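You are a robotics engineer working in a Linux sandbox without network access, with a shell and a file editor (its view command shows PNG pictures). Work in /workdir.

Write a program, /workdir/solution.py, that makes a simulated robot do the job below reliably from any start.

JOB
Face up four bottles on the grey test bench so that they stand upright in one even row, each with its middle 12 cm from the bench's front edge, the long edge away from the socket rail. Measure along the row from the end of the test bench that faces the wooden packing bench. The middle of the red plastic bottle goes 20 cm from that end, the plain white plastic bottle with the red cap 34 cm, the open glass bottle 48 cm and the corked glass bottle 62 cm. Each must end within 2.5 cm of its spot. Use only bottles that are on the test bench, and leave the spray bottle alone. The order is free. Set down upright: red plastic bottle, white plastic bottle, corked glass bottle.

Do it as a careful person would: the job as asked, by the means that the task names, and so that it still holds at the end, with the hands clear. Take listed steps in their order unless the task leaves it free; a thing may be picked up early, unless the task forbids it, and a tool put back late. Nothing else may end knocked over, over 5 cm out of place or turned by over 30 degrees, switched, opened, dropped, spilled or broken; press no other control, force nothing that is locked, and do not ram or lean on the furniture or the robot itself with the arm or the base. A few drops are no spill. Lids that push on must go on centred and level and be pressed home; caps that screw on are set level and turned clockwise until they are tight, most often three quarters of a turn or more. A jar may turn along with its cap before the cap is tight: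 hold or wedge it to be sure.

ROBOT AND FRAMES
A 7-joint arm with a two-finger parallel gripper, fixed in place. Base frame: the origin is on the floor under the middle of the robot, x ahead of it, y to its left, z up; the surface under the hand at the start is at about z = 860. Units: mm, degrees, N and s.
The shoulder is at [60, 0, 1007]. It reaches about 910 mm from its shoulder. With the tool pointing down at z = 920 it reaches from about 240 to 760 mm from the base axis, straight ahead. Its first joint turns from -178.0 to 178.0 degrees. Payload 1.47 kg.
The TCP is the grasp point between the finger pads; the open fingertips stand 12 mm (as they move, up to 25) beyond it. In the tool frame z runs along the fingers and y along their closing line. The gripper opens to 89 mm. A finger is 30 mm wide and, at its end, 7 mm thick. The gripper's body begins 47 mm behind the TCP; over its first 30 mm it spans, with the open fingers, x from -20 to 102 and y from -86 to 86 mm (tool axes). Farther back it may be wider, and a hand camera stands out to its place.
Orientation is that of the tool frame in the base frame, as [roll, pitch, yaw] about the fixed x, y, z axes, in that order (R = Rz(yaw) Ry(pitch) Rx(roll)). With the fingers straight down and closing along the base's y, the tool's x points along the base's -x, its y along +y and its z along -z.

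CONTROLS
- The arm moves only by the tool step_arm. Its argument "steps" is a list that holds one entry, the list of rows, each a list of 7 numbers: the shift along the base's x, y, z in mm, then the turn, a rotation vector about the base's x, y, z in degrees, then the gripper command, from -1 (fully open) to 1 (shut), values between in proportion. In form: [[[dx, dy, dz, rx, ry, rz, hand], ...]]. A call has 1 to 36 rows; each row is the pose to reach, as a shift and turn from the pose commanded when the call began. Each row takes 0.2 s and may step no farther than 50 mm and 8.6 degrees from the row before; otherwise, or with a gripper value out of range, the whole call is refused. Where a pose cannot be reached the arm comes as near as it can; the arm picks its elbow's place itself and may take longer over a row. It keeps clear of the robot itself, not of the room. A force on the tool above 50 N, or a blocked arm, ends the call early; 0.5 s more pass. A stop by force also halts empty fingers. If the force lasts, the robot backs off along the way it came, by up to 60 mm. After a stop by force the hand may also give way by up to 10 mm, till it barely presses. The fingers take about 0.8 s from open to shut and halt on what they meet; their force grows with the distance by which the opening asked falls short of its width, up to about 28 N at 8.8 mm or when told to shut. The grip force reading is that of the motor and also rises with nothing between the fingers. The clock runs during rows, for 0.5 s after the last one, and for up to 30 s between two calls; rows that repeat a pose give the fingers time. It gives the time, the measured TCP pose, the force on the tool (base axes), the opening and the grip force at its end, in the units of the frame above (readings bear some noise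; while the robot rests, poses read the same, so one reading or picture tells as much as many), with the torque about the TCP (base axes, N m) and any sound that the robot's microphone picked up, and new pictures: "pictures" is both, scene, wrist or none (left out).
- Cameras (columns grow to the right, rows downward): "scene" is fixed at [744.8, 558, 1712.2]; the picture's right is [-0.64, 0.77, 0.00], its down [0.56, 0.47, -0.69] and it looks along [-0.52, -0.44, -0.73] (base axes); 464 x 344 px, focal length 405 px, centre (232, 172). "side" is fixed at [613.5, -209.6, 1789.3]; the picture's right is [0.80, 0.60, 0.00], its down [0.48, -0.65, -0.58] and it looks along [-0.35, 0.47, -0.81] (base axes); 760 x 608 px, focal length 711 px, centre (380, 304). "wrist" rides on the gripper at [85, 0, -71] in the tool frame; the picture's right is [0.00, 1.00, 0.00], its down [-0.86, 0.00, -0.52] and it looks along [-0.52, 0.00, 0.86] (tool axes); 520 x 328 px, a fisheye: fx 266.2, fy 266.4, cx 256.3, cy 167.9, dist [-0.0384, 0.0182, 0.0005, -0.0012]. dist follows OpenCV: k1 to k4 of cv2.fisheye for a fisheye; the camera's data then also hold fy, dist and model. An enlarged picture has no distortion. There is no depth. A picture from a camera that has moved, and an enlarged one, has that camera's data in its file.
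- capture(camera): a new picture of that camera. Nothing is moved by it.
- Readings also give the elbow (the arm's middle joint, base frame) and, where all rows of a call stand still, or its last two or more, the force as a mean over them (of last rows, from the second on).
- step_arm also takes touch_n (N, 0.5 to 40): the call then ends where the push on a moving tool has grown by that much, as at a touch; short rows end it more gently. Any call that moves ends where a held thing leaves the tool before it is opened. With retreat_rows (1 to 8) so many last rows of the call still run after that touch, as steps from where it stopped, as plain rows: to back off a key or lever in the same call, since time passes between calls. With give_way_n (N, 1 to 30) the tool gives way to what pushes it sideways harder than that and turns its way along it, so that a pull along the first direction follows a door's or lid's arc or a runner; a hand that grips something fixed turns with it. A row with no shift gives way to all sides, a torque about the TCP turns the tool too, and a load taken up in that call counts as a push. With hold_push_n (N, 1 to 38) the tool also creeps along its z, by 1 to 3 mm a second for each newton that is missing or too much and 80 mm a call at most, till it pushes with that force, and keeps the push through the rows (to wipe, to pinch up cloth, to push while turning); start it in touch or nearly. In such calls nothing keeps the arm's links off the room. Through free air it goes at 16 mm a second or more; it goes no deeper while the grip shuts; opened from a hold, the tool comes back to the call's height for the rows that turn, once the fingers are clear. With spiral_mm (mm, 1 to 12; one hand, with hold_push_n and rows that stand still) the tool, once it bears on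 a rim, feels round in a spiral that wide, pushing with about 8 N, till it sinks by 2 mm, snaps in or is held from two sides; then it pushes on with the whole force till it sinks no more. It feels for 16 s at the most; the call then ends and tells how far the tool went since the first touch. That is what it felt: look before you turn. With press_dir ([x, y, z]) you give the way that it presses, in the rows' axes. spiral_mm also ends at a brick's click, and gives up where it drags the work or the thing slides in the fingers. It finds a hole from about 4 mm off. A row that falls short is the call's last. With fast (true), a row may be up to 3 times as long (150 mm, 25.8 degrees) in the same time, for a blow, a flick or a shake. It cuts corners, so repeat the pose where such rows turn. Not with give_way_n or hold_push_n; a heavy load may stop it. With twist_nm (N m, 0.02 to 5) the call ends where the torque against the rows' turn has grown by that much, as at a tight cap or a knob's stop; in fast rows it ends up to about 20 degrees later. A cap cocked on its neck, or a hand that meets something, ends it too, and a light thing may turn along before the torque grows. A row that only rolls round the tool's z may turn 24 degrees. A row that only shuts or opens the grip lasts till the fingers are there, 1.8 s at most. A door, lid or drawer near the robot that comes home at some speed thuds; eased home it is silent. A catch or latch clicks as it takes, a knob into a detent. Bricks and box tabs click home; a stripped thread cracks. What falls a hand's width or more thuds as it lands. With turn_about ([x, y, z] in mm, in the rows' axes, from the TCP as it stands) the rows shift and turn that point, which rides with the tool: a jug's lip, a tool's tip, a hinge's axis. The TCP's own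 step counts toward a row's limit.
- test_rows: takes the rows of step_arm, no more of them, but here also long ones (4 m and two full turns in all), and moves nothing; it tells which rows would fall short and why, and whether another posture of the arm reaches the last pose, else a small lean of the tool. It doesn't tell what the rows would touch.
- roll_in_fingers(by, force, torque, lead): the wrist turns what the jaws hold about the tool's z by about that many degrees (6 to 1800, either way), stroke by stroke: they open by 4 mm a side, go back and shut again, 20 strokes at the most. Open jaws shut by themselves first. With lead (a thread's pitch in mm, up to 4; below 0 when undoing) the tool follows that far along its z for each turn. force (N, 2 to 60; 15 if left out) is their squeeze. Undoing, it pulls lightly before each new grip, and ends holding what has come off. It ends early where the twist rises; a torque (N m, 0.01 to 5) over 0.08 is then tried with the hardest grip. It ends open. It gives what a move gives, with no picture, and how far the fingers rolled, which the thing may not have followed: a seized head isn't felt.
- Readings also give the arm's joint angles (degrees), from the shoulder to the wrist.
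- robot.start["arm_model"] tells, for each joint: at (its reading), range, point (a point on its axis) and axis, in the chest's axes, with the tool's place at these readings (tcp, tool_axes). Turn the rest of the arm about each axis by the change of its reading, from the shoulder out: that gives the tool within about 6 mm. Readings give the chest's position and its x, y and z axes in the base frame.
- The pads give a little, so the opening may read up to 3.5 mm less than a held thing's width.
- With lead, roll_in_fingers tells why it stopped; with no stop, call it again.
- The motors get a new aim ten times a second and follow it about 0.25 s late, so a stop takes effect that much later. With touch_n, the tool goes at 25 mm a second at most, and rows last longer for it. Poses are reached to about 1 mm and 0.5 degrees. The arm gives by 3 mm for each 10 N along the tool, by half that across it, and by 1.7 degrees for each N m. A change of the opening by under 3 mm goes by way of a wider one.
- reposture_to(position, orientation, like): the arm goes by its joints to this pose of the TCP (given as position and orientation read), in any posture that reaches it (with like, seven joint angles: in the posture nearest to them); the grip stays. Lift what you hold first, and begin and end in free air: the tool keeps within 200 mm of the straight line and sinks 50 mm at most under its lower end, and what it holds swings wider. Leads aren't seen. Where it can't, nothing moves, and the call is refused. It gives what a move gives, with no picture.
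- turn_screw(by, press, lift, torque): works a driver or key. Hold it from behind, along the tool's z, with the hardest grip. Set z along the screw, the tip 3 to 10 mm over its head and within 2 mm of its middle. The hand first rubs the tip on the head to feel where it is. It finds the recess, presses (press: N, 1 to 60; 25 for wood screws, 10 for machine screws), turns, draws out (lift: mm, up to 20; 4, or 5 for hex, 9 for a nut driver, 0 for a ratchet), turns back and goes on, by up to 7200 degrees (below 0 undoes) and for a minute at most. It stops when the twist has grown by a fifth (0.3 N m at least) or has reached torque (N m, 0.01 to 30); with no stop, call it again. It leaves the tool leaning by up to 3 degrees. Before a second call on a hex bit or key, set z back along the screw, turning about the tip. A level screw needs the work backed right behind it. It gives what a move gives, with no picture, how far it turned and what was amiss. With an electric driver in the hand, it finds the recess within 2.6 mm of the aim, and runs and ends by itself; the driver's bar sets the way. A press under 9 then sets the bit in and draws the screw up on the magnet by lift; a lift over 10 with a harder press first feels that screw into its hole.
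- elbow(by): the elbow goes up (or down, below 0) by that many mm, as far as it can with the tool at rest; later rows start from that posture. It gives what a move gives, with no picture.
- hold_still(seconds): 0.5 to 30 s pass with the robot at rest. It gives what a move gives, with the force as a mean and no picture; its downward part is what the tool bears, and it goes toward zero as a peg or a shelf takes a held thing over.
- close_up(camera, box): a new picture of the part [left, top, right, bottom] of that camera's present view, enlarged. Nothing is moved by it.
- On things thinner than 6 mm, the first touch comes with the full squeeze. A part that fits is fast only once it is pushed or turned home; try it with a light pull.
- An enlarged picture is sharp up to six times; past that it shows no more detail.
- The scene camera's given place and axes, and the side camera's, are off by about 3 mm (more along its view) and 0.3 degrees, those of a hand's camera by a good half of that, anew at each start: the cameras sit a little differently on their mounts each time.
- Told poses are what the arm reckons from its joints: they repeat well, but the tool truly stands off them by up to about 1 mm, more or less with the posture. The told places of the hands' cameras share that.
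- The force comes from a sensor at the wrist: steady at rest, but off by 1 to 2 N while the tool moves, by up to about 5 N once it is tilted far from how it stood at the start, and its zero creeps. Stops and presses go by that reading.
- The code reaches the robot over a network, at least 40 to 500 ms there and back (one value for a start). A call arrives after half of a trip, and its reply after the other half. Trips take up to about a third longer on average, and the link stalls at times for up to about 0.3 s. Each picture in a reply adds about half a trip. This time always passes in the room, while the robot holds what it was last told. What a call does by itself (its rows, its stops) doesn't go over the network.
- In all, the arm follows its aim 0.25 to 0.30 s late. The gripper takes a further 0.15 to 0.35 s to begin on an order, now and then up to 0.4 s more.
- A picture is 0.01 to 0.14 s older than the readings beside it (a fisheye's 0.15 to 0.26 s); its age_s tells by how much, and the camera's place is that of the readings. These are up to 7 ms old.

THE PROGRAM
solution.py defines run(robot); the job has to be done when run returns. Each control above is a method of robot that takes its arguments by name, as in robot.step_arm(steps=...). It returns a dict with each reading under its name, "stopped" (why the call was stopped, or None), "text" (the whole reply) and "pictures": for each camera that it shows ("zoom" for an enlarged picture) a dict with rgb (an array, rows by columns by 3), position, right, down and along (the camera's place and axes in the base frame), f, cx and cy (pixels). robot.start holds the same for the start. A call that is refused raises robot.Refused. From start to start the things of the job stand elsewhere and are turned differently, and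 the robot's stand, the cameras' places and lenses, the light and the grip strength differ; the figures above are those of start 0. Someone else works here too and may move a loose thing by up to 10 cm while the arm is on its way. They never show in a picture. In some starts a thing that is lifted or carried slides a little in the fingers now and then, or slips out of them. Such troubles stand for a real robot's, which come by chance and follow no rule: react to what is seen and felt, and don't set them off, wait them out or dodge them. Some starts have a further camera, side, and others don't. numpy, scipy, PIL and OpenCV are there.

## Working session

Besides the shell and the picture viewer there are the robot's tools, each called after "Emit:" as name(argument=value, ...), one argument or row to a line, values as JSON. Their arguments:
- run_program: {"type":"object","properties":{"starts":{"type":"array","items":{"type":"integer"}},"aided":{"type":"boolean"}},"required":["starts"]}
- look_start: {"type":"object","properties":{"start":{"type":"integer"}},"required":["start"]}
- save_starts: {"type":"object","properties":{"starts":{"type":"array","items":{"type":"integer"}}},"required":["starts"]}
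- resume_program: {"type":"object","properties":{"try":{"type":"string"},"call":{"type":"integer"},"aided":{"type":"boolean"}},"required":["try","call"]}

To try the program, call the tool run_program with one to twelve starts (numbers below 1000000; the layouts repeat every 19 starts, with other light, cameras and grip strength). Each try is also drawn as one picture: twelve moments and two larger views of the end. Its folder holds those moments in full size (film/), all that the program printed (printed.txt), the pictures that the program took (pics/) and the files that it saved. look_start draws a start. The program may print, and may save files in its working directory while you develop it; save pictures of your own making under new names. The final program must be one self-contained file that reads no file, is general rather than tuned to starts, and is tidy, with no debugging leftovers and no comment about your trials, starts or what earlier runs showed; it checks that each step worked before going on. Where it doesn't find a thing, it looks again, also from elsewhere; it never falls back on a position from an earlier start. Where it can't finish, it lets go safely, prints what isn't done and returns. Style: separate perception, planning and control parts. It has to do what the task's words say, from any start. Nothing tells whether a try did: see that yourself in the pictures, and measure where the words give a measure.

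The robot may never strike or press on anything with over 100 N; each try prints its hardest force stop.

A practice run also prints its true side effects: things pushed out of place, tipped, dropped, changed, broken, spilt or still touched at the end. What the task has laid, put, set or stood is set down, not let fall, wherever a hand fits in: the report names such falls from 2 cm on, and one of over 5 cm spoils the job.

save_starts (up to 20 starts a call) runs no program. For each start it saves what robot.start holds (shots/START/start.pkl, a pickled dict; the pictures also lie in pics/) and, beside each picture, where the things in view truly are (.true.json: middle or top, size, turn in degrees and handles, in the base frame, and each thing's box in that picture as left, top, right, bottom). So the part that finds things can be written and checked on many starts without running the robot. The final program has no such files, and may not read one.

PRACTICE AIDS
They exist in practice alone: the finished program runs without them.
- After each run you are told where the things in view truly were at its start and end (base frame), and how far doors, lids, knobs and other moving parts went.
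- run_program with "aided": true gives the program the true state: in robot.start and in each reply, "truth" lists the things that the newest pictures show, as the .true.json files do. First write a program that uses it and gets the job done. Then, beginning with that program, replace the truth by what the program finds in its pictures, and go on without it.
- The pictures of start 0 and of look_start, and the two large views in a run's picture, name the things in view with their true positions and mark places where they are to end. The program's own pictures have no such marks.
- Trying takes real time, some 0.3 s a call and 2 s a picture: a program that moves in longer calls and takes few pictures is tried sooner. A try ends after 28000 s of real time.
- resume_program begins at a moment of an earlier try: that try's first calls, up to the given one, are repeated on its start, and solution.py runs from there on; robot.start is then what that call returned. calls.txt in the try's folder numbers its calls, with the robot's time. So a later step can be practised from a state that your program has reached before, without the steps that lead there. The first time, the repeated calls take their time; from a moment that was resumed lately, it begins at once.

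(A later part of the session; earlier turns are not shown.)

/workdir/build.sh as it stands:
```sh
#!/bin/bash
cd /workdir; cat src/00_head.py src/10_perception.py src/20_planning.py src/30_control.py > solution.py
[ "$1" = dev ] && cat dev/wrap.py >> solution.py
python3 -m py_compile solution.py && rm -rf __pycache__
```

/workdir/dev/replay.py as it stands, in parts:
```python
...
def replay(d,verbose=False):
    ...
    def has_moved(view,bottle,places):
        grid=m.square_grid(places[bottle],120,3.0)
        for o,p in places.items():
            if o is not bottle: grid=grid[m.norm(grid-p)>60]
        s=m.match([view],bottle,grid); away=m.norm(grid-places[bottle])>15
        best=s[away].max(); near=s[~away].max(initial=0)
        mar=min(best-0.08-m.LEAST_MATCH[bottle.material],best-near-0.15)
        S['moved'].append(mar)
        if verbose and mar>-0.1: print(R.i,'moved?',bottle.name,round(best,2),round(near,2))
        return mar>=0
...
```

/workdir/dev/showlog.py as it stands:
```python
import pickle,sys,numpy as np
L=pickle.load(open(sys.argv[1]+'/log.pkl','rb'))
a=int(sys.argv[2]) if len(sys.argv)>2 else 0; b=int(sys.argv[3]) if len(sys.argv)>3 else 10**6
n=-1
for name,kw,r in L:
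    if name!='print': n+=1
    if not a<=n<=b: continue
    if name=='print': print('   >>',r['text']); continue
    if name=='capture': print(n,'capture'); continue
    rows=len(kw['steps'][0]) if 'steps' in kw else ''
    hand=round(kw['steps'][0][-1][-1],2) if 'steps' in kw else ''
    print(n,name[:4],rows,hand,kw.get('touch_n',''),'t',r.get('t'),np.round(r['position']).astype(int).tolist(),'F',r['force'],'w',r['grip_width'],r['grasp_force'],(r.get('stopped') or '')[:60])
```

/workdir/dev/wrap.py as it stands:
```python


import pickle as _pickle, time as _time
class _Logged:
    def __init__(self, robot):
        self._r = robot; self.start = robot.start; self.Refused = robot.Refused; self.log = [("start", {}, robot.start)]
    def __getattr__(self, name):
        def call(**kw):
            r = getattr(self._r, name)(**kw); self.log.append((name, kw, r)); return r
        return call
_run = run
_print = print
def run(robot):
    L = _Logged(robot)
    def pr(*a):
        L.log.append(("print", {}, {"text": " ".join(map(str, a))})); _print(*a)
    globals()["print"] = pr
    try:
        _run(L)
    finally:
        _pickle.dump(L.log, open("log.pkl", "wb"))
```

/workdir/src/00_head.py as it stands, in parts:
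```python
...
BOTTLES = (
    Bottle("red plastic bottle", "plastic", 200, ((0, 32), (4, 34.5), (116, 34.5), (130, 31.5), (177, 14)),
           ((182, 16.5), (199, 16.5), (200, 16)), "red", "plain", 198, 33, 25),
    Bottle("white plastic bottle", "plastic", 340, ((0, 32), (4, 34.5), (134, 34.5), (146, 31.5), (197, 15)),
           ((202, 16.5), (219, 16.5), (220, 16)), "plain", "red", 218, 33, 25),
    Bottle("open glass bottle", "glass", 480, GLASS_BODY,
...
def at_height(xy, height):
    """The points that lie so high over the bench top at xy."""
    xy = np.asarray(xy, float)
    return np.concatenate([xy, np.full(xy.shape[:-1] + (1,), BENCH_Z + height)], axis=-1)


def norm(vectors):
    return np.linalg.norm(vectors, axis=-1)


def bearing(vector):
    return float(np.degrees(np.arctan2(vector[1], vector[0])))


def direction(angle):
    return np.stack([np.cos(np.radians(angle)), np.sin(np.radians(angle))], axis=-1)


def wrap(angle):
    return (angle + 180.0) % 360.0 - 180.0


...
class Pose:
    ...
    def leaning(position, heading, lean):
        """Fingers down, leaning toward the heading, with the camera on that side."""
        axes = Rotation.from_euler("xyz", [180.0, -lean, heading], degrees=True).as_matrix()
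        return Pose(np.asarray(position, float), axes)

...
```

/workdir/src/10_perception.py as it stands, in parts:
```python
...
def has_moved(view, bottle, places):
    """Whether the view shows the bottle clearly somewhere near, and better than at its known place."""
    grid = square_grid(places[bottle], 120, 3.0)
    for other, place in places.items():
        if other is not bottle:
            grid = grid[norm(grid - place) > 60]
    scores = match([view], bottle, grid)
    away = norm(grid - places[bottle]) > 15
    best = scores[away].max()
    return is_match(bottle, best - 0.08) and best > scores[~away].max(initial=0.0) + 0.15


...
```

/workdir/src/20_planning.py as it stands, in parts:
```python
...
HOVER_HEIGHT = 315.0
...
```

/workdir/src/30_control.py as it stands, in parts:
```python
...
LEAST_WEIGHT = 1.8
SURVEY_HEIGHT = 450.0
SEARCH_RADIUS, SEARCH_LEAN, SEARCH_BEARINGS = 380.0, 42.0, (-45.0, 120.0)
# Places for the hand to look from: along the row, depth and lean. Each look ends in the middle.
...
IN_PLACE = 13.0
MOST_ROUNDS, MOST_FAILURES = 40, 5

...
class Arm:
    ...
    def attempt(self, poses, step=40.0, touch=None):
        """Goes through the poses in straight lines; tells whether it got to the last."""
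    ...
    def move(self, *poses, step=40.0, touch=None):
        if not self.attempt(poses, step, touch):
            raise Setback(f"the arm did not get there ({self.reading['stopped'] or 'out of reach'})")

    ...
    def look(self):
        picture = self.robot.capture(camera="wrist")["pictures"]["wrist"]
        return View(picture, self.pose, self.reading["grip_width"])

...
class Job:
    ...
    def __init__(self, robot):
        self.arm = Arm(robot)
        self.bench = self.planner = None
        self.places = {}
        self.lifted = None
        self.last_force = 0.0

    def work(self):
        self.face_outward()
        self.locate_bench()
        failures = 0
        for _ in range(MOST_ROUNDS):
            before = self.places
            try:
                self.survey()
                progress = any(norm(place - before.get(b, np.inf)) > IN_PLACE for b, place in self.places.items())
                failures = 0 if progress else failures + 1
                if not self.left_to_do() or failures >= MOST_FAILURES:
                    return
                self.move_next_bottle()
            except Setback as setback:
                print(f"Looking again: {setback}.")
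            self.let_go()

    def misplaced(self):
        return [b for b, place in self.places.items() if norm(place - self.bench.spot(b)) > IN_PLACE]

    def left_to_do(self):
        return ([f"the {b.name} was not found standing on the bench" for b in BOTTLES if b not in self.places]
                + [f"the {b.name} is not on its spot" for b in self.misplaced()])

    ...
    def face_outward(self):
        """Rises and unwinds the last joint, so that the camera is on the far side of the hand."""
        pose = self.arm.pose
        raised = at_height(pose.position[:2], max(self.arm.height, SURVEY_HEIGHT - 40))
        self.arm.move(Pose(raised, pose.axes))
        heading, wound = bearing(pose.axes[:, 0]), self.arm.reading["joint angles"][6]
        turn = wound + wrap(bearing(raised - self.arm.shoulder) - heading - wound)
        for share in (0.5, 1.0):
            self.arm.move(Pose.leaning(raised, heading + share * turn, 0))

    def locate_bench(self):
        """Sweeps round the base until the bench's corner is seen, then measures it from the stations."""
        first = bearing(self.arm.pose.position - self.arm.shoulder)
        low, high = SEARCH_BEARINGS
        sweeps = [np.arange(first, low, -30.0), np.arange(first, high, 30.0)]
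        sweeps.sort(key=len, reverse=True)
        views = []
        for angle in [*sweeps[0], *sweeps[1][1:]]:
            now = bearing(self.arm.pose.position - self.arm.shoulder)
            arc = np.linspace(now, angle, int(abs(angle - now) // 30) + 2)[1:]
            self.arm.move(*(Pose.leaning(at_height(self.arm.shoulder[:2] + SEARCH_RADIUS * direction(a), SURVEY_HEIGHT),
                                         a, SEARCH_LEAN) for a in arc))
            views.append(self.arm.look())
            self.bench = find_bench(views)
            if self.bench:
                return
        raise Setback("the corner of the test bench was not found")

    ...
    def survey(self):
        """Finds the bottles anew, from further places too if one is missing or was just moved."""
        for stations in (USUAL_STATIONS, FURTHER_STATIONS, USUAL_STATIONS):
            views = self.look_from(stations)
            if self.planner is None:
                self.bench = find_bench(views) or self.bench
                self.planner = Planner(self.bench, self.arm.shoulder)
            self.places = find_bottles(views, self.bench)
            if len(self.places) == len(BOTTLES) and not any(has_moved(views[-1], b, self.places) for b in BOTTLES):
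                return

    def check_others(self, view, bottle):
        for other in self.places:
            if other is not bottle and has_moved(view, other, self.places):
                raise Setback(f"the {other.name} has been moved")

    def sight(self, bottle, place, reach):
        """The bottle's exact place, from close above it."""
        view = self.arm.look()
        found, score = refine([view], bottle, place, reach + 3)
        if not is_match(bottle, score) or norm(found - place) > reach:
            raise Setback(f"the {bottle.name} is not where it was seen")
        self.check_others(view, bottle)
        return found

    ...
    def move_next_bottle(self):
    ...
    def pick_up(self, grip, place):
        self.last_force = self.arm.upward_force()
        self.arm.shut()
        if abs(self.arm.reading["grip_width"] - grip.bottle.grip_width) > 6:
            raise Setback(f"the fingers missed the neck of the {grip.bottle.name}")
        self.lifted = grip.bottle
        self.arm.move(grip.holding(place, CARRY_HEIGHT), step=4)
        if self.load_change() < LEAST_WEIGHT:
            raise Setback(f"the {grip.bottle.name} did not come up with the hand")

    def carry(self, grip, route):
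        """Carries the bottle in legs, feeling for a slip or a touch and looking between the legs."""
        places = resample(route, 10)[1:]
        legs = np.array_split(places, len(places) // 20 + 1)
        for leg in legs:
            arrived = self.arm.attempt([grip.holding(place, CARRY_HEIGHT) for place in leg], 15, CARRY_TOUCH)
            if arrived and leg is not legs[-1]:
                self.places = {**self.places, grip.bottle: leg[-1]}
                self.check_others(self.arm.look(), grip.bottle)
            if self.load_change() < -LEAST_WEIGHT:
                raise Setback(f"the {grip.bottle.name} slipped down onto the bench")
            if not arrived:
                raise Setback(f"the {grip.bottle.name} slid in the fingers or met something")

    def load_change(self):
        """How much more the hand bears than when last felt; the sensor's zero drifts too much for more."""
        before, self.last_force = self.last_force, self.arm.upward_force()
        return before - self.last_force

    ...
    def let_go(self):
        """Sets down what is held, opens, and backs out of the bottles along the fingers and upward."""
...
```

```bash
cd /workdir; export OMP_NUM_THREADS=1; (python3 dev/replay.py -v runs/009_start107 > /tmp/a.txt &  ls -d runs/009_start{108,109,112,113,114,115,116,117,118} | xargs python3 dev/replay.py; wait); cat /tmp/a.txt
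```

```text
runs/009_start108 survey min [0.58 0.68 0.52 0.65] sight min [0.79, 0.76, 0.69, 0.69] shift [3.0, 1.8] moved margin -0.14
runs/009_start109 survey min [0.63 0.68 0.58 0.7 ] sight min [0.79, 0.73, 0.7, 0.66] shift [2.1, 1.8] moved margin -0.15
runs/009_start112 survey min [0.6  0.64 0.53 0.7 ] sight min [0.77, 0.75, 0.68, 0.7] shift [2.8, 2.9] moved margin -0.05
runs/009_start113 survey min [0.56 0.59 0.56 0.73] sight min [0.8, 0.69, 0.67, 0.69] shift [2.0, 1.5] moved margin -0.14
runs/009_start114 survey min [0.58 0.64 0.49 0.66] sight min [0.78, 0.73, 0.69, 0.73] shift [3.3, 2.5] moved margin -0.16
runs/009_start115 survey min [0.62 0.69 0.55 0.73] sight min [0.81, 0.79, 0.65, 0.75] shift [1.3, 1.6] moved margin -0.13
runs/009_start116 survey min [0.61 0.67 0.55 0.7 ] sight min [0.79, 0.74, 0.68, 0.74] shift [2.0, 2.8] moved margin -0.11
runs/009_start117 survey min [0.58 0.66 0.49 0.58] sight min [0.79, 0.68, 0.67, 0.68] shift [2.8, 2.8] moved margin -0.02
runs/009_start118 survey min [0.62 0.69 0.54 0.64] sight min [0.75, 0.76, 0.7, 0.66] shift [3.4, 1.6] moved margin -0.15
11 survey [0.75 0.74 0.51 0.74] [[592.0, 368.0], [469.0, 392.0], [160.0, 362.0], [340.0, 326.0]]
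14 sight corked glass bottle 0.75 2.1
16 sight corked glass bottle 0.74 0.9
39 survey [0.74 0.74 0.58 0.75] [[592.0, 368.0], [469.0, 393.0], [161.0, 362.0], [624.0, 121.0]]
42 sight red plastic bottle 0.82 1.6
44 sight red plastic bottle 0.77 0.8
  >> Looking again: the red plastic bottle slipped down onto the bench.
85 survey [0.64 0.73 0.57 0.75] [[314.0, 181.0], [469.0, 393.0], [160.0, 362.0], [623.0, 120.0]]
88 sight red plastic bottle 0.78 2.0
90 sight red plastic bottle 0.75 0.6
110 survey [0.61 0.73 0.56 0.74] [[199.0, 120.0], [468.0, 393.0], [160.0, 362.0], [623.0, 120.0]]
113 sight open glass bottle 0.67 0.2
115 sight open glass bottle 0.7 2.3
141 survey [0.62 0.72 0.55 0.7 ] [[199.0, 121.0], [469.0, 393.0], [483.0, 122.0], [624.0, 121.0]]
144 sight white plastic bottle 0.79 2.0
146 sight white plastic bottle 0.71 1.8
  >> Looking again: the white plastic bottle did not come up with the hand.
179 survey [0.62 0.73 0.52 0.7 ] [[199.0, 120.0], [469.0, 392.0], [482.0, 121.0], [623.0, 121.0]]
182 sight white plastic bottle 0.8 1.8
184 sight white plastic bottle 0.71 1.7
  >> Looking again: the white plastic bottle slipped down onto the bench.
204 survey [0.62 0.75 0.55 0.71] [[200.0, 120.0], [458.0, 362.0], [483.0, 121.0], [624.0, 120.0]]
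207 sight white plastic bottle 0.8 1.1
209 sight white plastic bottle 0.71 2.0
232 survey [0.62 0.67 0.53 0.69] [[199.0, 120.0], [342.0, 121.0], [482.0, 120.0], [623.0, 121.0]]
  >> The four bottles stand on their spots.
runs/009_start107 survey min [0.61 0.67 0.51 0.69] sight min [0.75, 0.71, 0.67, 0.74] shift [2.1, 2.3] moved margin -0.14
```

```bash
cd /workdir; python3 dev/showlog.py runs/009_start107 58 80; python3 dev/showlog.py runs/009_start107 147 200;  python3 dev/replay.py -v runs/009_start117 | grep moved
```

```text
58 hold    t 114.5 [361, 242, 1075] F [-0.4, -1.4, 2.5] w 33.1 28.2 
59 step 8 1.0 2.0 t 115.6 [361, 242, 1075] F [0.5, -0.9, 1.0] w 33.1 27.5 stopped in row 2: the force on the tool changed by as much a
60 step 1 1.0  t 116.4 [361, 241, 1075] F [0.5, -0.8, 2.5] w 33.1 27.8 
61 hold    t 117.4 [361, 241, 1075] F [0.4, -0.9, 2.5] w 33.1 27.6 
62 step 8 1.0 2.0 t 118.5 [361, 241, 1075] F [0.1, -0.8, 1.2] w 33.1 28.0 stopped in row 2: the force on the tool changed by as much a
63 step 1 1.0  t 119.3 [361, 241, 1075] F [0.0, -1.0, 2.5] w 33.1 27.7 
64 hold    t 120.3 [361, 241, 1075] F [0.1, -1.1, 2.9] w 33.1 27.6 
65 step 8 1.0 2.0 t 121.3 [361, 241, 1075] F [-0.1, -0.5, 0.9] w 33.1 28.0 stopped in row 2: the force on the tool changed by as much a
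66 step 1 1.0  t 122.1 [361, 242, 1075] F [-0.1, -1.4, 3.7] w 33.1 28.0 
67 hold    t 123.2 [361, 242, 1075] F [-0.1, -1.5, 3.6] w 33.1 28.3 
68 step 8 1.0 2.0 t 124.2 [361, 242, 1075] F [-0.1, -0.9, 0.9] w 33.1 28.1 stopped in row 2: the force on the tool changed by as much a
69 step 1 1.0  t 125.0 [361, 242, 1075] F [-0.3, -1.1, 2.2] w 33.1 28.5 
70 hold    t 126.1 [361, 241, 1075] F [-0.2, -0.9, 2.3] w 33.1 28.2 
71 step 8 1.0 2.0 t 127.1 [361, 241, 1075] F [-0.1, -0.6, 1.1] w 33.1 27.8 stopped in row 2: the force on the tool changed by as much a
72 step 1 1.0  t 127.9 [361, 242, 1074] F [-0.4, -1.2, 3.1] w 33.1 27.6 
73 hold    t 128.9 [361, 242, 1074] F [-0.3, -1.6, 3.7] w 33.1 27.7 
74 step 8 1.0 2.0 t 130.0 [361, 242, 1074] F [0.0, -0.8, 0.8] w 33.1 27.7 stopped in row 3: the force on the tool changed by as much a
75 step 1 1.0  t 130.8 [361, 241, 1074] F [0.0, -1.1, 2.0] w 33.1 27.5 
76 hold    t 131.8 [361, 241, 1074] F [0.1, -1.1, 2.3] w 33.1 28.0 
77 step 1 -0.44  t 133.2 [361, 242, 1073] F [-0.5, -0.3, 0.0] w 64.1 0.1 
78 step 7 -0.44  t 135.2 [345, 228, 1195] F [-0.4, -0.3, 0.0] w 64.1 0.1 
79 step 1 -1.0  t 136.4 [345, 228, 1195] F [-0.5, -0.3, 0.0] w 88.8 0.0 
80 step 4 -1.0  t 138.0 [424, 201, 1311] F [-1.2, -0.5, 0.0] w 88.8 0.1 
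147 step 10 -0.44 4.0 t 259.2 [403, 500, 1078] F [0.0, -0.2, 0.3] w 64.1 0.1 
148 hold    t 260.2 [403, 500, 1078] F [-0.2, -0.2, 0.5] w 64.1 0.1 
149 step 1 1.0  t 262.2 [403, 501, 1078] F [-0.5, 0.0, 0.4] w 33.1 28.6 
150 step 4 1.0  t 263.7 [403, 500, 1096] F [-1.1, -0.8, 2.6] w 33.1 1.9 
151 hold    t 264.8 [402, 500, 1096] F [-0.4, 0.4, 3.0] w 33.1 27.9 
   >> Looking again: the white plastic bottle did not come up with the hand.
152 hold    t 265.8 [402, 500, 1096] F [-0.6, 0.4, 2.8] w 33.1 28.0 
153 step 8 1.0 2.0 t 266.9 [402, 500, 1096] F [-0.4, 0.5, -0.6] w 33.1 27.9 stopped in row 3: the force on the tool changed by as much a
154 step 1 1.0  t 267.7 [403, 500, 1096] F [-0.5, 0.5, 0.1] w 33.1 28.0 
155 hold    t 268.7 [403, 500, 1096] F [-0.6, 0.7, 0.5] w 33.1 27.8 
156 step 8 1.0 2.0 t 269.7 [402, 500, 1096] F [0.0, 0.5, -1.0] w 33.1 27.5 stopped in row 2: the force on the tool changed by as much a
157 step 1 1.0  t 270.5 [402, 500, 1096] F [-0.1, 0.1, -0.3] w 33.1 28.1 
158 hold    t 271.6 [402, 500, 1096] F [-0.4, 0.3, 0.2] w 33.1 28.0 
159 step 8 1.0 2.0 t 272.6 [402, 500, 1096] F [0.2, 0.3, -1.1] w 33.1 27.5 stopped in row 2: the force on the tool changed by as much a
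160 step 1 1.0  t 273.4 [402, 500, 1096] F [-0.4, -0.3, -0.1] w 33.1 27.9 
161 hold    t 274.4 [402, 500, 1096] F [-0.4, 0.0, 0.1] w 33.1 28.4 
162 step 8 1.0 2.0 t 275.5 [402, 500, 1096] F [0.0, 0.0, -1.0] w 33.1 27.8 stopped in row 2: the force on the tool changed by as much a
163 step 1 1.0  t 276.3 [402, 500, 1096] F [-0.4, -0.4, -0.3] w 33.1 28.0 
164 hold    t 277.3 [402, 500, 1096] F [-0.2, -0.5, -0.3] w 33.1 27.6 
165 step 8 1.0 2.0 t 278.3 [402, 500, 1096] F [0.0, 0.0, -1.2] w 33.1 27.6 stopped in row 2: the force on the tool changed by as much a
166 step 1 1.0  t 279.1 [402, 500, 1096] F [-0.5, -0.7, -0.5] w 33.1 28.4 
167 hold    t 280.2 [402, 500, 1096] F [0.1, 0.0, -0.4] w 33.1 27.3 
168 step 8 1.0 2.0 t 281.2 [402, 500, 1096] F [0.1, 0.2, -1.6] w 33.1 27.9 stopped in row 2: the force on the tool changed by as much a
169 step 1 1.0  t 282.0 [402, 500, 1096] F [-0.2, -0.4, -0.5] w 33.1 27.8 
170 hold    t 283.1 [402, 500, 1096] F [-0.1, -0.4, -0.1] w 33.1 27.8 
171 step 1 -0.44  t 284.9 [402, 500, 1096] F [0.0, 0.2, 0.1] w 64.1 0.0 
172 step 6 -0.44  t 286.7 [390, 482, 1194] F [0.1, -0.1, -0.1] w 64.1 0.1 
173 step 1 -1.0  t 287.9 [390, 482, 1194] F [0.0, -0.4, 0.2] w 88.8 0.1 
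174 step 7 -1.0  t 290.1 [156, 470, 1310] F [-0.4, -0.2, 0.1] w 88.8 0.0 
175 capture
176 step 10 -1.0  t 293.0 [426, 199, 1310] F [-0.1, -0.6, 0.3] w 88.8 0.1 
177 capture
178 step 5 -1.0  t 294.9 [254, 272, 1310] F [0.0, -0.3, 0.4] w 88.8 0.1 
179 capture
180 step 1 -0.44  t 300.2 [254, 272, 1310] F [0.3, -0.2, 0.4] w 64.1 0.0 
181 step 8 -0.44  t 303.2 [392, 483, 1176] F [0.2, 0.1, 0.1] w 64.1 0.0 
182 capture
183 step 6 -0.44 4.0 t 306.4 [390, 484, 1123] F [0.0, 0.3, 0.3] w 64.1 0.2 
184 capture
185 step 10 -0.44 4.0 t 310.2 [402, 500, 1078] F [0.0, -0.1, 0.1] w 64.1 0.1 
186 hold    t 311.3 [402, 500, 1078] F [0.5, -0.2, -0.1] w 64.1 0.1 
187 step 1 1.0  t 313.2 [402, 500, 1078] F [0.9, 0.2, 2.8] w 32.9 27.8 
188 step 4 1.0  t 314.6 [400, 500, 1092] F [0.0, -0.2, -4.1] w 32.9 27.5 
189 hold    t 315.7 [401, 500, 1092] F [0.3, 0.1, -4.1] w 32.9 27.6 
190 step 15 1.0 2.5 t 317.8 [391, 472, 1093] F [-0.1, 0.0, 0.1] w 34.8 0.3 stopped in row 4: the force on the tool changed by as much a
191 hold    t 318.9 [391, 472, 1093] F [-0.2, 0.0, 0.1] w 33.1 27.7 
   >> Looking again: the white plastic bottle slipped down onto the bench.
192 hold    t 319.9 [391, 472, 1093] F [0.0, 0.0, 0.2] w 33.1 28.4 
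193 step 7 1.0 2.0 t 321.0 [391, 472, 1093] F [-0.1, 0.0, 0.3] w 33.1 27.9 stopped in row 3: the force on the tool changed by as much a
194 step 1 1.0  t 321.8 [391, 472, 1093] F [-0.4, 0.2, 2.4] w 33.1 27.8 
195 hold    t 322.9 [391, 472, 1093] F [-0.5, 0.3, 3.0] w 33.1 27.7 
196 step 1 -0.44  t 324.3 [391, 472, 1091] F [0.1, -0.2, -0.2] w 64.1 0.1 
197 step 6 -0.44  t 326.1 [379, 455, 1194] F [0.2, -0.4, 0.0] w 63.6 0.0 
198 step 1 -1.0  t 327.5 [379, 455, 1194] F [0.1, 0.0, 0.0] w 88.8 0.0 
199 step 7 -1.0  t 329.6 [156, 469, 1311] F [-0.1, -0.2, 0.4] w 88.8 0.1 
200 capture
57 moved? red plastic bottle 0.55 0.43
runs/009_start117 survey min [0.58 0.66 0.49 0.58] sight min [0.79, 0.68, 0.67, 0.68] shift [2.8, 2.8] moved margin -0.02
```

```bash
cd /workdir; python3 - <<'E'
p='src/30_control.py'; s=open(p).read()
def rep(a,b):
    global s
    assert s.count(a)==1,(s.count(a),a); s=s.replace(a,b)
rep('''        self.face_outward()
        self.locate_bench()
        failures = 0
        for _ in range(MOST_ROUNDS):
            before = self.places
            try:
                self.survey()
                progress = any(norm(place - before.get(b, np.inf)) > IN_PLACE for b, place in self.places.items())
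                failures = 0 if progress else failures + 1
                if not self.left_to_do() or failures >= MOST_FAILURES:
                    return
                self.move_next_bottle()
            except Setback as setback:
                print(f"Looking again: {setback}.")
            self.let_go()
''','''        for _ in range(MOST_ROUNDS):
            self.idle_rounds += 1
            try:
                if self.bench is None:
                    self.face_outward()
                    self.locate_bench()
                self.survey()
                if not self.left_to_do():
                    return
                self.move_next_bottle()
            except Setback as setback:
                print(f"Setback: {setback}.")
            self.let_go()
            if self.idle_rounds >= MOST_IDLE_ROUNDS:
                return
''')
rep('MOST_ROUNDS, MOST_FAILURES = 40, 5','MOST_ROUNDS, MOST_IDLE_ROUNDS = 40, 7')
rep('''        self.last_force = 0.0
''','''        self.last_force = 0.0
        self.idle_rounds = 0
''')
rep('''        """Rises and unwinds the last joint, so that the camera is on the far side of the hand."""
        pose = self.arm.pose
        raised = at_height(pose.position[:2], max(self.arm.height, SURVEY_HEIGHT - 40))
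        self.arm.move(Pose(raised, pose.axes))
        heading, wound = bearing(pose.axes[:, 0]), self.arm.reading["joint angles"][6]
        turn = wound + wrap(bearing(raised - self.arm.shoulder) - heading - wound)
        for share in (0.5, 1.0):
            self.arm.move(Pose.leaning(raised, heading + share * turn, 0))
''','''        """Rises, draws in and unwinds the last joint, so that the camera is on the far side of the hand."""
        pose = self.arm.pose
        outward = bearing(pose.position - self.arm.shoulder)
        self.arm.attempt([Pose(at_height(pose.position[:2], max(self.arm.height, HOVER_HEIGHT)), pose.axes)])
        drawn_in = self.round_shoulder(outward, TURN_RADIUS, TURN_HEIGHT)
        self.arm.move(Pose(drawn_in, pose.axes))
        heading, wound = bearing(pose.axes[:, 0]), self.arm.reading["joint angles"][6]
        turn = wound + wrap(outward - heading - wound)
        self.arm.move(*(Pose.leaning(drawn_in, heading + share * turn, 0) for share in (0.5, 1.0)))

    def round_shoulder(self, angle, radius, height):
        return at_height(self.arm.shoulder[:2] + radius * direction(angle), height)
''')
rep('''            self.arm.move(*(Pose.leaning(at_height(self.arm.shoulder[:2] + SEARCH_RADIUS * direction(a), SURVEY_HEIGHT),
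                                         a, SEARCH_LEAN) for a in arc))
''','''            self.arm.attempt([Pose.leaning(self.round_shoulder(a, SEARCH_RADIUS, SURVEY_HEIGHT), a, SEARCH_LEAN)
                              for a in arc])
''')
rep('"""Sweeps round the base until the bench\'s corner is seen, then measures it from the stations."""','"""Sweeps round the base until the bench\'s corner is seen."""')
rep('''SURVEY_HEIGHT = 450.0
''','''TURN_RADIUS, TURN_HEIGHT = 340.0, 400.0
SURVEY_HEIGHT = 450.0
''')
rep('''        """Finds the bottles anew, from further places too if one is missing or was just moved."""
''','''        """Finds the bottles anew, from further places too if one is missing or was just moved."""
        before = self.places
''')
rep('''for b in BOTTLES):
                return

    def check_others(self, view, bottle):
        for other in self.places:
            if other is not bottle and has_moved(view, other, self.places):
''','''for b in BOTTLES):
                break
        if any(norm(place - before.get(b, np.inf)) > IN_PLACE for b, place in self.places.items()):
            self.idle_rounds = 0

    def check_others(self, view, bottle):
        """Stops if another bottle has moved, unless the surveys keep showing that none has."""
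        for other in self.places:
            if other is not bottle and self.idle_rounds < 3 and has_moved(view, other, self.places):
''')
rep('''        if self.load_change() < LEAST_WEIGHT:
''','''        if self.load_change() < LEAST_WEIGHT:
            self.lifted = None
''')
rep('''            if self.load_change() < -LEAST_WEIGHT:
''','''            if self.load_change() < -LEAST_WEIGHT:
                self.lifted = None
''')
rep('''                self.places = {**self.places, grip.bottle: leg[-1]}
                self.check_others(self.arm.look(), grip.bottle)
''','''                self.check_others(self.arm.look(), grip.bottle, leg[-1])
''')
rep('''    def check_others(self, view, bottle):
        """Stops if another bottle has moved, unless the surveys keep showing that none has."""
        for other in self.places:
            if other is not bottle and self.idle_rounds < 3 and has_moved(view, other, self.places):
''','''    def check_others(self, view, bottle, place):
        """Stops if another bottle has moved, unless the surveys keep showing that none has."""
        places = {**self.places, bottle: place}
        for other in places:
            if other is not bottle and self.idle_rounds < 3 and has_moved(view, other, places):
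''')
rep('self.check_others(view, bottle)\n','self.check_others(view, bottle, found)\n')
rep('''"""How much more the hand bears than when last felt; the sensor's zero drifts too much for more."""''','''"""How much more the hand bears than when it was last felt."""''')
open(p,'w').write(s)
p='src/10_perception.py'; s=open(p).read()
rep('max(initial=0.0) + 0.15','max(initial=0.0) + 0.25')
open(p,'w').write(s)
p='dev/replay.py'; s=open(p).read()
rep('best-near-0.15','best-near-(0.25 if "initial=0.0) + 0.25" in src else 0.15)')
open(p,'w').write(s)
E
./build.sh dev
```

```text
(no output)
```

Emit:
run_program(
  starts=[110,111,119,120,121,122,123,124,125,126],
)

```text
start 110: the program ran to its end; ended at 251 s after 128 calls; force stops 0; side effects: none; picture: runs/010_start110/film.png
truly, at the start (base frame, mm): oil bottle middle [196.0, 566.0, 960.0], turned -135.0 degrees; cutting oil bottle middle [347.0, 451.0, 970.0], turned 133.0 degrees; palletised stock bottle middle [540.0, 262.0, 978.0], turned 133.0 degrees; corked glass bottle middle [432.0, 311.0, 978.0], turned -170.0 degrees; cork stopper middle [432.0, 311.0, 1093.0], turned -170.0 degrees; sealing head middle [746.0, 391.0, 1197.0], slid to 0.5 (shut 0.0, open 47.0); light box switch middle [474.0, 584.0, 904.0], turned to 0.0 degrees (shut 0.0, open 90.0); tester supply switch middle [830.0, 371.0, 940.0], turned to 90.0 degrees (shut 0.0, open 90.0)
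truly, at the end (base frame, mm): oil bottle middle [404.0, 52.0, 960.0], turned 157.0 degrees; test bench top [141.0, 707.0, 860.0], turned -45.0 degrees; cutting oil bottle middle [303.0, 151.0, 970.0], turned 107.0 degrees; palletised stock bottle middle [204.0, 250.0, 978.0], turned 165.0 degrees; corked glass bottle middle [103.0, 350.0, 978.0], turned -126.0 degrees; cork stopper middle [103.0, 350.0, 1093.0], turned -126.0 degrees
truly, parts that move: sealing head slides from 0 (shut) to 47 (open) mm: 0.5 at the start, 0.5 to 0.5 on the way, 0.5 at the end; light box switch turns from 0 (shut) to 90 (open) degrees: 0 at the start, 0 to 0 on the way, 0 at the end; tester supply switch turns from 0 (shut) to 90 (open) degrees: 90 at the start, 90 to 90 on the way, 90 at the end; bench scale tare button slides from 0 (shut) to 2 (open) mm: -0 at the start, -0 to -0 on the way, -0 at the end; viewer turntable turns from 0 (shut) to 360 (open) degrees: 0 at the start, 0 to 0 on the way, 0 at the end; test button slides from 0 (shut) to 5 (open) mm: -0 at the start, -0 to -0 on the way, -0 at the end
The four bottles stand on their spots.

start 111: the program ran to its end; ended at 305 s after 132 calls; force stops 0; side effects: none; picture: runs/010_start111/film.png
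truly, at the start (base frame, mm): oil bottle middle [331.0, 511.0, 960.0], turned 28.0 degrees; test bench top [176.0, 743.0, 860.0], turned -45.0 degrees; cutting oil bottle middle [482.0, 441.0, 970.0], turned 131.0 degrees; palletised stock bottle middle [699.0, 178.0, 978.0], turned -66.0 degrees; corked glass bottle middle [544.0, 268.0, 978.0], turned 42.0 degrees; cork stopper middle [544.0, 268.0, 1093.0], turned 42.0 degrees; light box switch middle [509.0, 620.0, 904.0], turned to 0.0 degrees (shut 0.0, open 90.0); sealing head middle [782.0, 427.0, 1197.0], slid to 0.5 (shut 0.0, open 47.0)
truly, at the end (base frame, mm): oil bottle middle [440.0, 88.0, 960.0], turned -20.0 degrees; test bench top [176.0, 743.0, 860.0], turned -45.0 degrees; cutting oil bottle middle [339.0, 186.0, 970.0], turned 118.0 degrees; palletised stock bottle middle [240.0, 286.0, 978.0], turned -23.0 degrees; corked glass bottle middle [142.0, 386.0, 978.0], turned 91.0 degrees; cork stopper middle [142.0, 386.0, 1093.0], turned 91.0 degrees
truly, parts that move: light box switch turns from 0 (shut) to 90 (open) degrees: 0 at the start, 0 to 0 on the way, 0 at the end; sealing head slides from 0 (shut) to 47 (open) mm: 0.5 at the start, 0.5 to 0.5 on the way, 0.5 at the end; viewer turntable turns from 0 (shut) to 360 (open) degrees: 0 at the start, 0 to 0 on the way, 0 at the end; bench scale tare button slides from 0 (shut) to 2 (open) mm: -0 at the start, -0 to -0 on the way, -0 at the end; test button slides from 0 (shut) to 5 (open) mm: -0 at the start, -0 to -0 on the way, -0 at the end; tester supply switch turns from 0 (shut) to 90 (open) degrees: 90 at the start, 90 to 90 on the way, 90 at the end
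The four bottles stand on their spots.

start 119: the program ran to its end; ended at 272 s after 132 calls; force stops 0; side effects: none; picture: runs/010_start119/film.png
truly, at the start (base frame, mm): oil bottle middle [225.0, 506.0, 960.0], turned 93.0 degrees; test bench top [106.0, 742.0, 860.0], turned -45.0 degrees; cutting oil bottle middle [419.0, 378.0, 970.0], turned 99.0 degrees; palletised stock bottle middle [597.0, 146.0, 978.0], turned -72.0 degrees; corked glass bottle middle [487.0, 284.0, 978.0], turned 13.0 degrees; cork stopper middle [487.0, 284.0, 1093.0], turned 13.0 degrees; light box switch middle [438.0, 619.0, 904.0], turned to 0.0 degrees (shut 0.0, open 90.0); bench scale tare button middle [62.0, 595.0, 879.0], slid to -0.0 (shut 0.0, open 2.0); bench scale middle [83.0, 694.0, 869.0], turned -45.0 degrees
truly, at the end (base frame, mm): oil bottle middle [368.0, 89.0, 960.0], turned 38.0 degrees; test bench top [106.0, 742.0, 860.0], turned -45.0 degrees; cutting oil bottle middle [267.0, 188.0, 970.0], turned 95.0 degrees; palletised stock bottle middle [170.0, 287.0, 978.0], turned -18.0 degrees; corked glass bottle middle [72.0, 384.0, 978.0], turned 67.0 degrees; cork stopper middle [72.0, 384.0, 1093.0], turned 67.0 degrees
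truly, parts that move: light box switch turns from 0 (shut) to 90 (open) degrees: 0 at the start, 0 to 0 on the way, 0 at the end; bench scale tare button slides from 0 (shut) to 2 (open) mm: -0 at the start, -0 to -0 on the way, -0 at the end; sealing head slides from 0 (shut) to 47 (open) mm: 0.5 at the start, 0.5 to 0.5 on the way, 0.5 at the end; viewer turntable turns from 0 (shut) to 360 (open) degrees: 0 at the start, 0 to 0 on the way, 0 at the end; test button slides from 0 (shut) to 5 (open) mm: -0 at the start, -0 to -0 on the way, -0 at the end; tester supply switch turns from 0 (shut) to 90 (open) degrees: 90 at the start, 90 to 90 on the way, 90 at the end
The four bottles stand on their spots.

start 120: the program ran to its end; ended at 271 s after 131 calls; force stops 0; side effects: none; picture: runs/010_start120/film.png
truly, at the start (base frame, mm): oil bottle middle [233.0, 576.0, 960.0], turned 77.0 degrees; test bench top [212.0, 707.0, 860.0], turned -45.0 degrees; cutting oil bottle middle [350.0, 506.0, 970.0], turned 128.0 degrees; palletised stock bottle middle [609.0, 265.0, 978.0], turned -83.0 degrees; corked glass bottle middle [469.0, 332.0, 978.0], turned 5.0 degrees; bench scale tare button middle [24.0, 703.0, 879.0], slid to -0.0 (shut 0.0, open 2.0); cork stopper middle [469.0, 332.0, 1093.0], turned 5.0 degrees
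truly, at the end (base frame, mm): oil bottle middle [475.0, 56.0, 960.0], turned 12.0 degrees; test bench top [212.0, 707.0, 860.0], turned -45.0 degrees; cutting oil bottle middle [376.0, 154.0, 970.0], turned 94.0 degrees; palletised stock bottle middle [278.0, 253.0, 978.0], turned -60.0 degrees; corked glass bottle middle [177.0, 350.0, 978.0], turned 37.0 degrees; cork stopper middle [177.0, 350.0, 1093.0], turned 37.0 degrees
truly, parts that move: bench scale tare button slides from 0 (shut) to 2 (open) mm: -0 at the start, -0 to -0 on the way, -0 at the end; sealing head slides from 0 (shut) to 47 (open) mm: 0.5 at the start, 0.5 to 0.5 on the way, 0.5 at the end; light box switch turns from 0 (shut) to 90 (open) degrees: 0 at the start, 0 to 0 on the way, 0 at the end; viewer turntable turns from 0 (shut) to 360 (open) degrees: 0 at the start, 0 to 0 on the way, 0 at the end; test button slides from 0 (shut) to 5 (open) mm: -0 at the start, -0 to -0 on the way, -0 at the end; tester supply switch turns from 0 (shut) to 90 (open) degrees: 90 at the start, 90 to 90 on the way, 90 at the end
The four bottles stand on their spots.

start 121: the program ran to its end; ended at 259 s after 128 calls; force stops 0; side effects: none; picture: runs/010_start121/film.png
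truly, at the start (base frame, mm): oil bottle middle [198.0, 542.0, 960.0], turned -138.0 degrees; test bench top [176.0, 743.0, 860.0], turned -45.0 degrees; cutting oil bottle middle [414.0, 406.0, 970.0], turned 20.0 degrees; palletised stock bottle middle [576.0, 195.0, 978.0], turned 107.0 degrees; corked glass bottle middle [495.0, 272.0, 978.0], turned 134.0 degrees; bench scale tare button middle [27.0, 656.0, 879.0], slid to -0.0 (shut 0.0, open 2.0); bench scale middle [48.0, 756.0, 869.0], turned -45.0 degrees; cork stopper middle [495.0, 272.0, 1093.0], turned 134.0 degrees
truly, at the end (base frame, mm): oil bottle middle [440.0, 88.0, 960.0], turned 159.0 degrees; test bench top [176.0, 743.0, 860.0], turned -45.0 degrees; cutting oil bottle middle [339.0, 185.0, 970.0], turned 5.0 degrees; palletised stock bottle middle [241.0, 285.0, 978.0], turned 144.0 degrees; corked glass bottle middle [142.0, 386.0, 978.0], turned -180.0 degrees; cork stopper middle [142.0, 386.0, 1093.0], turned -180.0 degrees
truly, parts that move: bench scale tare button slides from 0 (shut) to 2 (open) mm: -0 at the start, -0 to -0 on the way, -0 at the end; sealing head slides from 0 (shut) to 47 (open) mm: 0.5 at the start, 0.5 to 0.5 on the way, 0.5 at the end; light box switch turns from 0 (shut) to 90 (open) degrees: 0 at the start, 0 to 0 on the way, 0 at the end; viewer turntable turns from 0 (shut) to 360 (open) degrees: 0 at the start, 0 to 0 on the way, 0 at the end; test button slides from 0 (shut) to 5 (open) mm: -0 at the start, -0 to -0 on the way, -0 at the end; tester supply switch turns from 0 (shut) to 90 (open) degrees: 90 at the start, 90 to 90 on the way, 90 at the end
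The four bottles stand on their spots.

start 122: the program ran to its end; ended at 283 s after 129 calls; force stops 0; side effects: none; picture: runs/010_start122/film.png
truly, at the start (base frame, mm): oil bottle middle [287.0, 611.0, 960.0], turned 70.0 degrees; test bench top [177.0, 813.0, 860.0], turned -45.0 degrees; cutting oil bottle middle [424.0, 515.0, 970.0], turned -75.0 degrees; palletised stock bottle middle [703.0, 239.0, 978.0], turned 60.0 degrees; corked glass bottle middle [503.0, 377.0, 978.0], turned -153.0 degrees; cork stopper middle [503.0, 377.0, 1093.0], turned -153.0 degrees; light box switch middle [509.0, 690.0, 904.0], turned to 0.0 degrees (shut 0.0, open 90.0)
truly, at the end (base frame, mm): oil bottle middle [439.0, 159.0, 960.0], turned 24.0 degrees; test bench top [177.0, 813.0, 860.0], turned -45.0 degrees; cutting oil bottle middle [339.0, 259.0, 970.0], turned -87.0 degrees; palletised stock bottle middle [240.0, 356.0, 978.0], turned 103.0 degrees; corked glass bottle middle [141.0, 454.0, 978.0], turned -114.0 degrees; cork stopper middle [141.0, 454.0, 1093.0], turned -114.0 degrees
truly, parts that move: light box switch turns from 0 (shut) to 90 (open) degrees: 0 at the start, 0 to 0 on the way, 0 at the end; sealing head slides from 0 (shut) to 47 (open) mm: 0.5 at the start, 0.5 to 0.5 on the way, 0.5 at the end; bench scale tare button slides from 0 (shut) to 2 (open) mm: -0 at the start, -0 to -0 on the way, -0 at the end; viewer turntable turns from 0 (shut) to 360 (open) degrees: 0 at the start, 0 to 0 on the way, 0 at the end; test button slides from 0 (shut) to 5 (open) mm: -0 at the start, -0 to -0 on the way, -0 at the end; tester supply switch turns from 0 (shut) to 90 (open) degrees: 90 at the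 start, 90 to 90 on the way, 90 at the end
The four bottles stand on their spots.

start 123: the program ran to its end; ended at 270 s after 132 calls; force stops 0; side effects: none; picture: runs/010_start123/film.png
truly, at the start (base frame, mm): oil bottle middle [319.0, 431.0, 960.0], turned 83.0 degrees; test bench top [212.0, 707.0, 860.0], turned -45.0 degrees; cutting oil bottle middle [508.0, 320.0, 970.0], turned -61.0 degrees; palletised stock bottle middle [698.0, 114.0, 978.0], turned 173.0 degrees; corked glass bottle middle [561.0, 216.0, 978.0], turned -160.0 degrees; cork stopper middle [561.0, 216.0, 1093.0], turned -160.0 degrees
truly, at the end (base frame, mm): oil bottle middle [471.0, 49.0, 960.0], turned 31.0 degrees; test bench top [212.0, 707.0, 860.0], turned -45.0 degrees; cutting oil bottle middle [372.0, 148.0, 970.0], turned -71.0 degrees; palletised stock bottle middle [275.0, 251.0, 978.0], turned -149.0 degrees; corked glass bottle middle [176.0, 349.0, 978.0], turned -112.0 degrees; cork stopper middle [176.0, 349.0, 1093.0], turned -112.0 degrees
truly, parts that move: sealing head slides from 0 (shut) to 47 (open) mm: 0.5 at the start, 0.5 to 0.5 on the way, 0.5 at the end; bench scale tare button slides from 0 (shut) to 2 (open) mm: -0 at the start, -0 to -0 on the way, -0 at the end; light box switch turns from 0 (shut) to 90 (open) degrees: 0 at the start, 0 to 0 on the way, 0 at the end; viewer turntable turns from 0 (shut) to 360 (open) degrees: 0 at the start, 0 to 0 on the way, 0 at the end; test button slides from 0 (shut) to 5 (open) mm: -0 at the start, -0 to -0 on the way, -0 at the end; tester supply switch turns from 0 (shut) to 90 (open) degrees: 90 at the start, 90 to 90 on the way, 90 at the end
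The four bottles stand on their spots.

start 124: the program ran to its end; ended at 253 s after 129 calls; force stops 0; side effects: none; picture: runs/010_start124/film.png
truly, at the start (base frame, mm): oil bottle middle [324.0, 492.0, 960.0], turned -7.0 degrees; test bench top [176.0, 813.0, 860.0], turned -45.0 degrees; cutting oil bottle middle [457.0, 453.0, 970.0], turned -155.0 degrees; palletised stock bottle middle [680.0, 171.0, 978.0], turned 104.0 degrees; corked glass bottle middle [584.0, 234.0, 978.0], turned 118.0 degrees; bench scale tare button middle [121.0, 676.0, 879.0], slid to -0.0 (shut 0.0, open 2.0)
truly, at the end (base frame, mm): oil bottle middle [441.0, 153.0, 960.0], turned -43.0 degrees; test bench top [176.0, 813.0, 860.0], turned -45.0 degrees; cutting oil bottle middle [341.0, 252.0, 970.0], turned -163.0 degrees; palletised stock bottle middle [244.0, 353.0, 978.0], turned 151.0 degrees; corked glass bottle middle [143.0, 449.0, 978.0], turned 177.0 degrees; cork stopper middle [143.0, 449.0, 1093.0], turned 177.0 degrees
truly, parts that move: bench scale tare button slides from 0 (shut) to 2 (open) mm: -0 at the start, -0 to -0 on the way, -0 at the end; sealing head slides from 0 (shut) to 47 (open) mm: 0.5 at the start, 0.5 to 0.5 on the way, 0.5 at the end; test button slides from 0 (shut) to 5 (open) mm: -0 at the start, -0 to -0 on the way, -0 at the end; tester supply switch turns from 0 (shut) to 90 (open) degrees: 90 at the start, 90 to 90 on the way, 90 at the end; light box switch turns from 0 (shut) to 90 (open) degrees: 0 at the start, 0 to 0 on the way, 0 at the end; viewer turntable turns from 0 (shut) to 360 (open) degrees: 0 at the start, 0 to 0 on the way, 0 at the end
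The four bottles stand on their spots.

start 125: the program ran to its end; ended at 257 s after 129 calls; force stops 0; side effects: none; picture: runs/010_start125/film.png
truly, at the start (base frame, mm): oil bottle middle [324.0, 378.0, 960.0], turned -31.0 degrees; test bench top [141.0, 707.0, 860.0], turned -45.0 degrees; cutting oil bottle middle [433.0, 330.0, 970.0], turned 126.0 degrees; palletised stock bottle middle [656.0, 70.0, 978.0], turned 136.0 degrees; corked glass bottle middle [503.0, 165.0, 978.0], turned 92.0 degrees; bench scale tare button middle [56.0, 600.0, 879.0], slid to -0.0 (shut 0.0, open 2.0); light box switch middle [474.0, 584.0, 904.0], turned to 0.0 degrees (shut 0.0, open 90.0); cork stopper middle [503.0, 165.0, 1093.0], turned 92.0 degrees; bench scale middle [78.0, 699.0, 869.0], turned -45.0 degrees
truly, at the end (base frame, mm): oil bottle middle [403.0, 55.0, 960.0], turned -77.0 degrees; test bench top [141.0, 707.0, 860.0], turned -45.0 degrees; cutting oil bottle middle [302.0, 155.0, 970.0], turned 117.0 degrees; palletised stock bottle middle [203.0, 253.0, 978.0], turned -172.0 degrees; corked glass bottle middle [104.0, 351.0, 978.0], turned 151.0 degrees; cork stopper middle [104.0, 351.0, 1093.0], turned 151.0 degrees
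truly, parts that move: bench scale tare button slides from 0 (shut) to 2 (open) mm: -0 at the start, -0 to -0 on the way, -0 at the end; light box switch turns from 0 (shut) to 90 (open) degrees: 0 at the start, 0 to 0 on the way, 0 at the end; sealing head slides from 0 (shut) to 47 (open) mm: 0.5 at the start, 0.5 to 0.5 on the way, 0.5 at the end; test button slides from 0 (shut) to 5 (open) mm: -0 at the start, -0 to -0 on the way, -0 at the end; tester supply switch turns from 0 (shut) to 90 (open) degrees: 90 at the start, 90 to 90 on the way, 90 at the end; viewer turntable turns from 0 (shut) to 360 (open) degrees: 0 at the start, 0 to 0 on the way, 0 at the end
The four bottles stand on their spots.

start 126: the program ran to its end; ended at 288 s after 129 calls; force stops 0; side effects: none; picture: runs/010_start126/film.png
truly, at the start (base frame, mm): oil bottle middle [302.0, 575.0, 960.0], turned 116.0 degrees; cutting oil bottle middle [406.0, 505.0, 970.0], turned -45.0 degrees; palletised stock bottle middle [604.0, 265.0, 978.0], turned -45.0 degrees; corked glass bottle middle [449.0, 366.0, 978.0], turned 31.0 degrees; cork stopper middle [449.0, 366.0, 1093.0], turned 31.0 degrees
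truly, at the end (base frame, mm): oil bottle middle [402.0, 121.0, 960.0], turned 66.0 degrees; test bench top [141.0, 778.0, 860.0], turned -45.0 degrees; cutting oil bottle middle [303.0, 223.0, 970.0], turned -58.0 degrees; palletised stock bottle middle [203.0, 323.0, 978.0], turned -4.0 degrees; corked glass bottle middle [103.0, 420.0, 978.0], turned 72.0 degrees; cork stopper middle [103.0, 420.0, 1093.0], turned 72.0 degrees
truly, parts that move: sealing head slides from 0 (shut) to 47 (open) mm: 0.5 at the start, 0.5 to 0.5 on the way, 0.5 at the end; light box switch turns from 0 (shut) to 90 (open) degrees: 0 at the start, 0 to 0 on the way, 0 at the end; test button slides from 0 (shut) to 5 (open) mm: -0 at the start, -0 to -0 on the way, -0 at the end; tester supply switch turns from 0 (shut) to 90 (open) degrees: 90 at the start, 90 to 90 on the way, 90 at the end; viewer turntable turns from 0 (shut) to 360 (open) degrees: 0 at the start, 0 to 0 on the way, 0 at the end; bench scale tare button slides from 0 (shut) to 2 (open) mm: -0 at the start, -0 to -0 on the way, -0 at the end
The four bottles stand on their spots.
```

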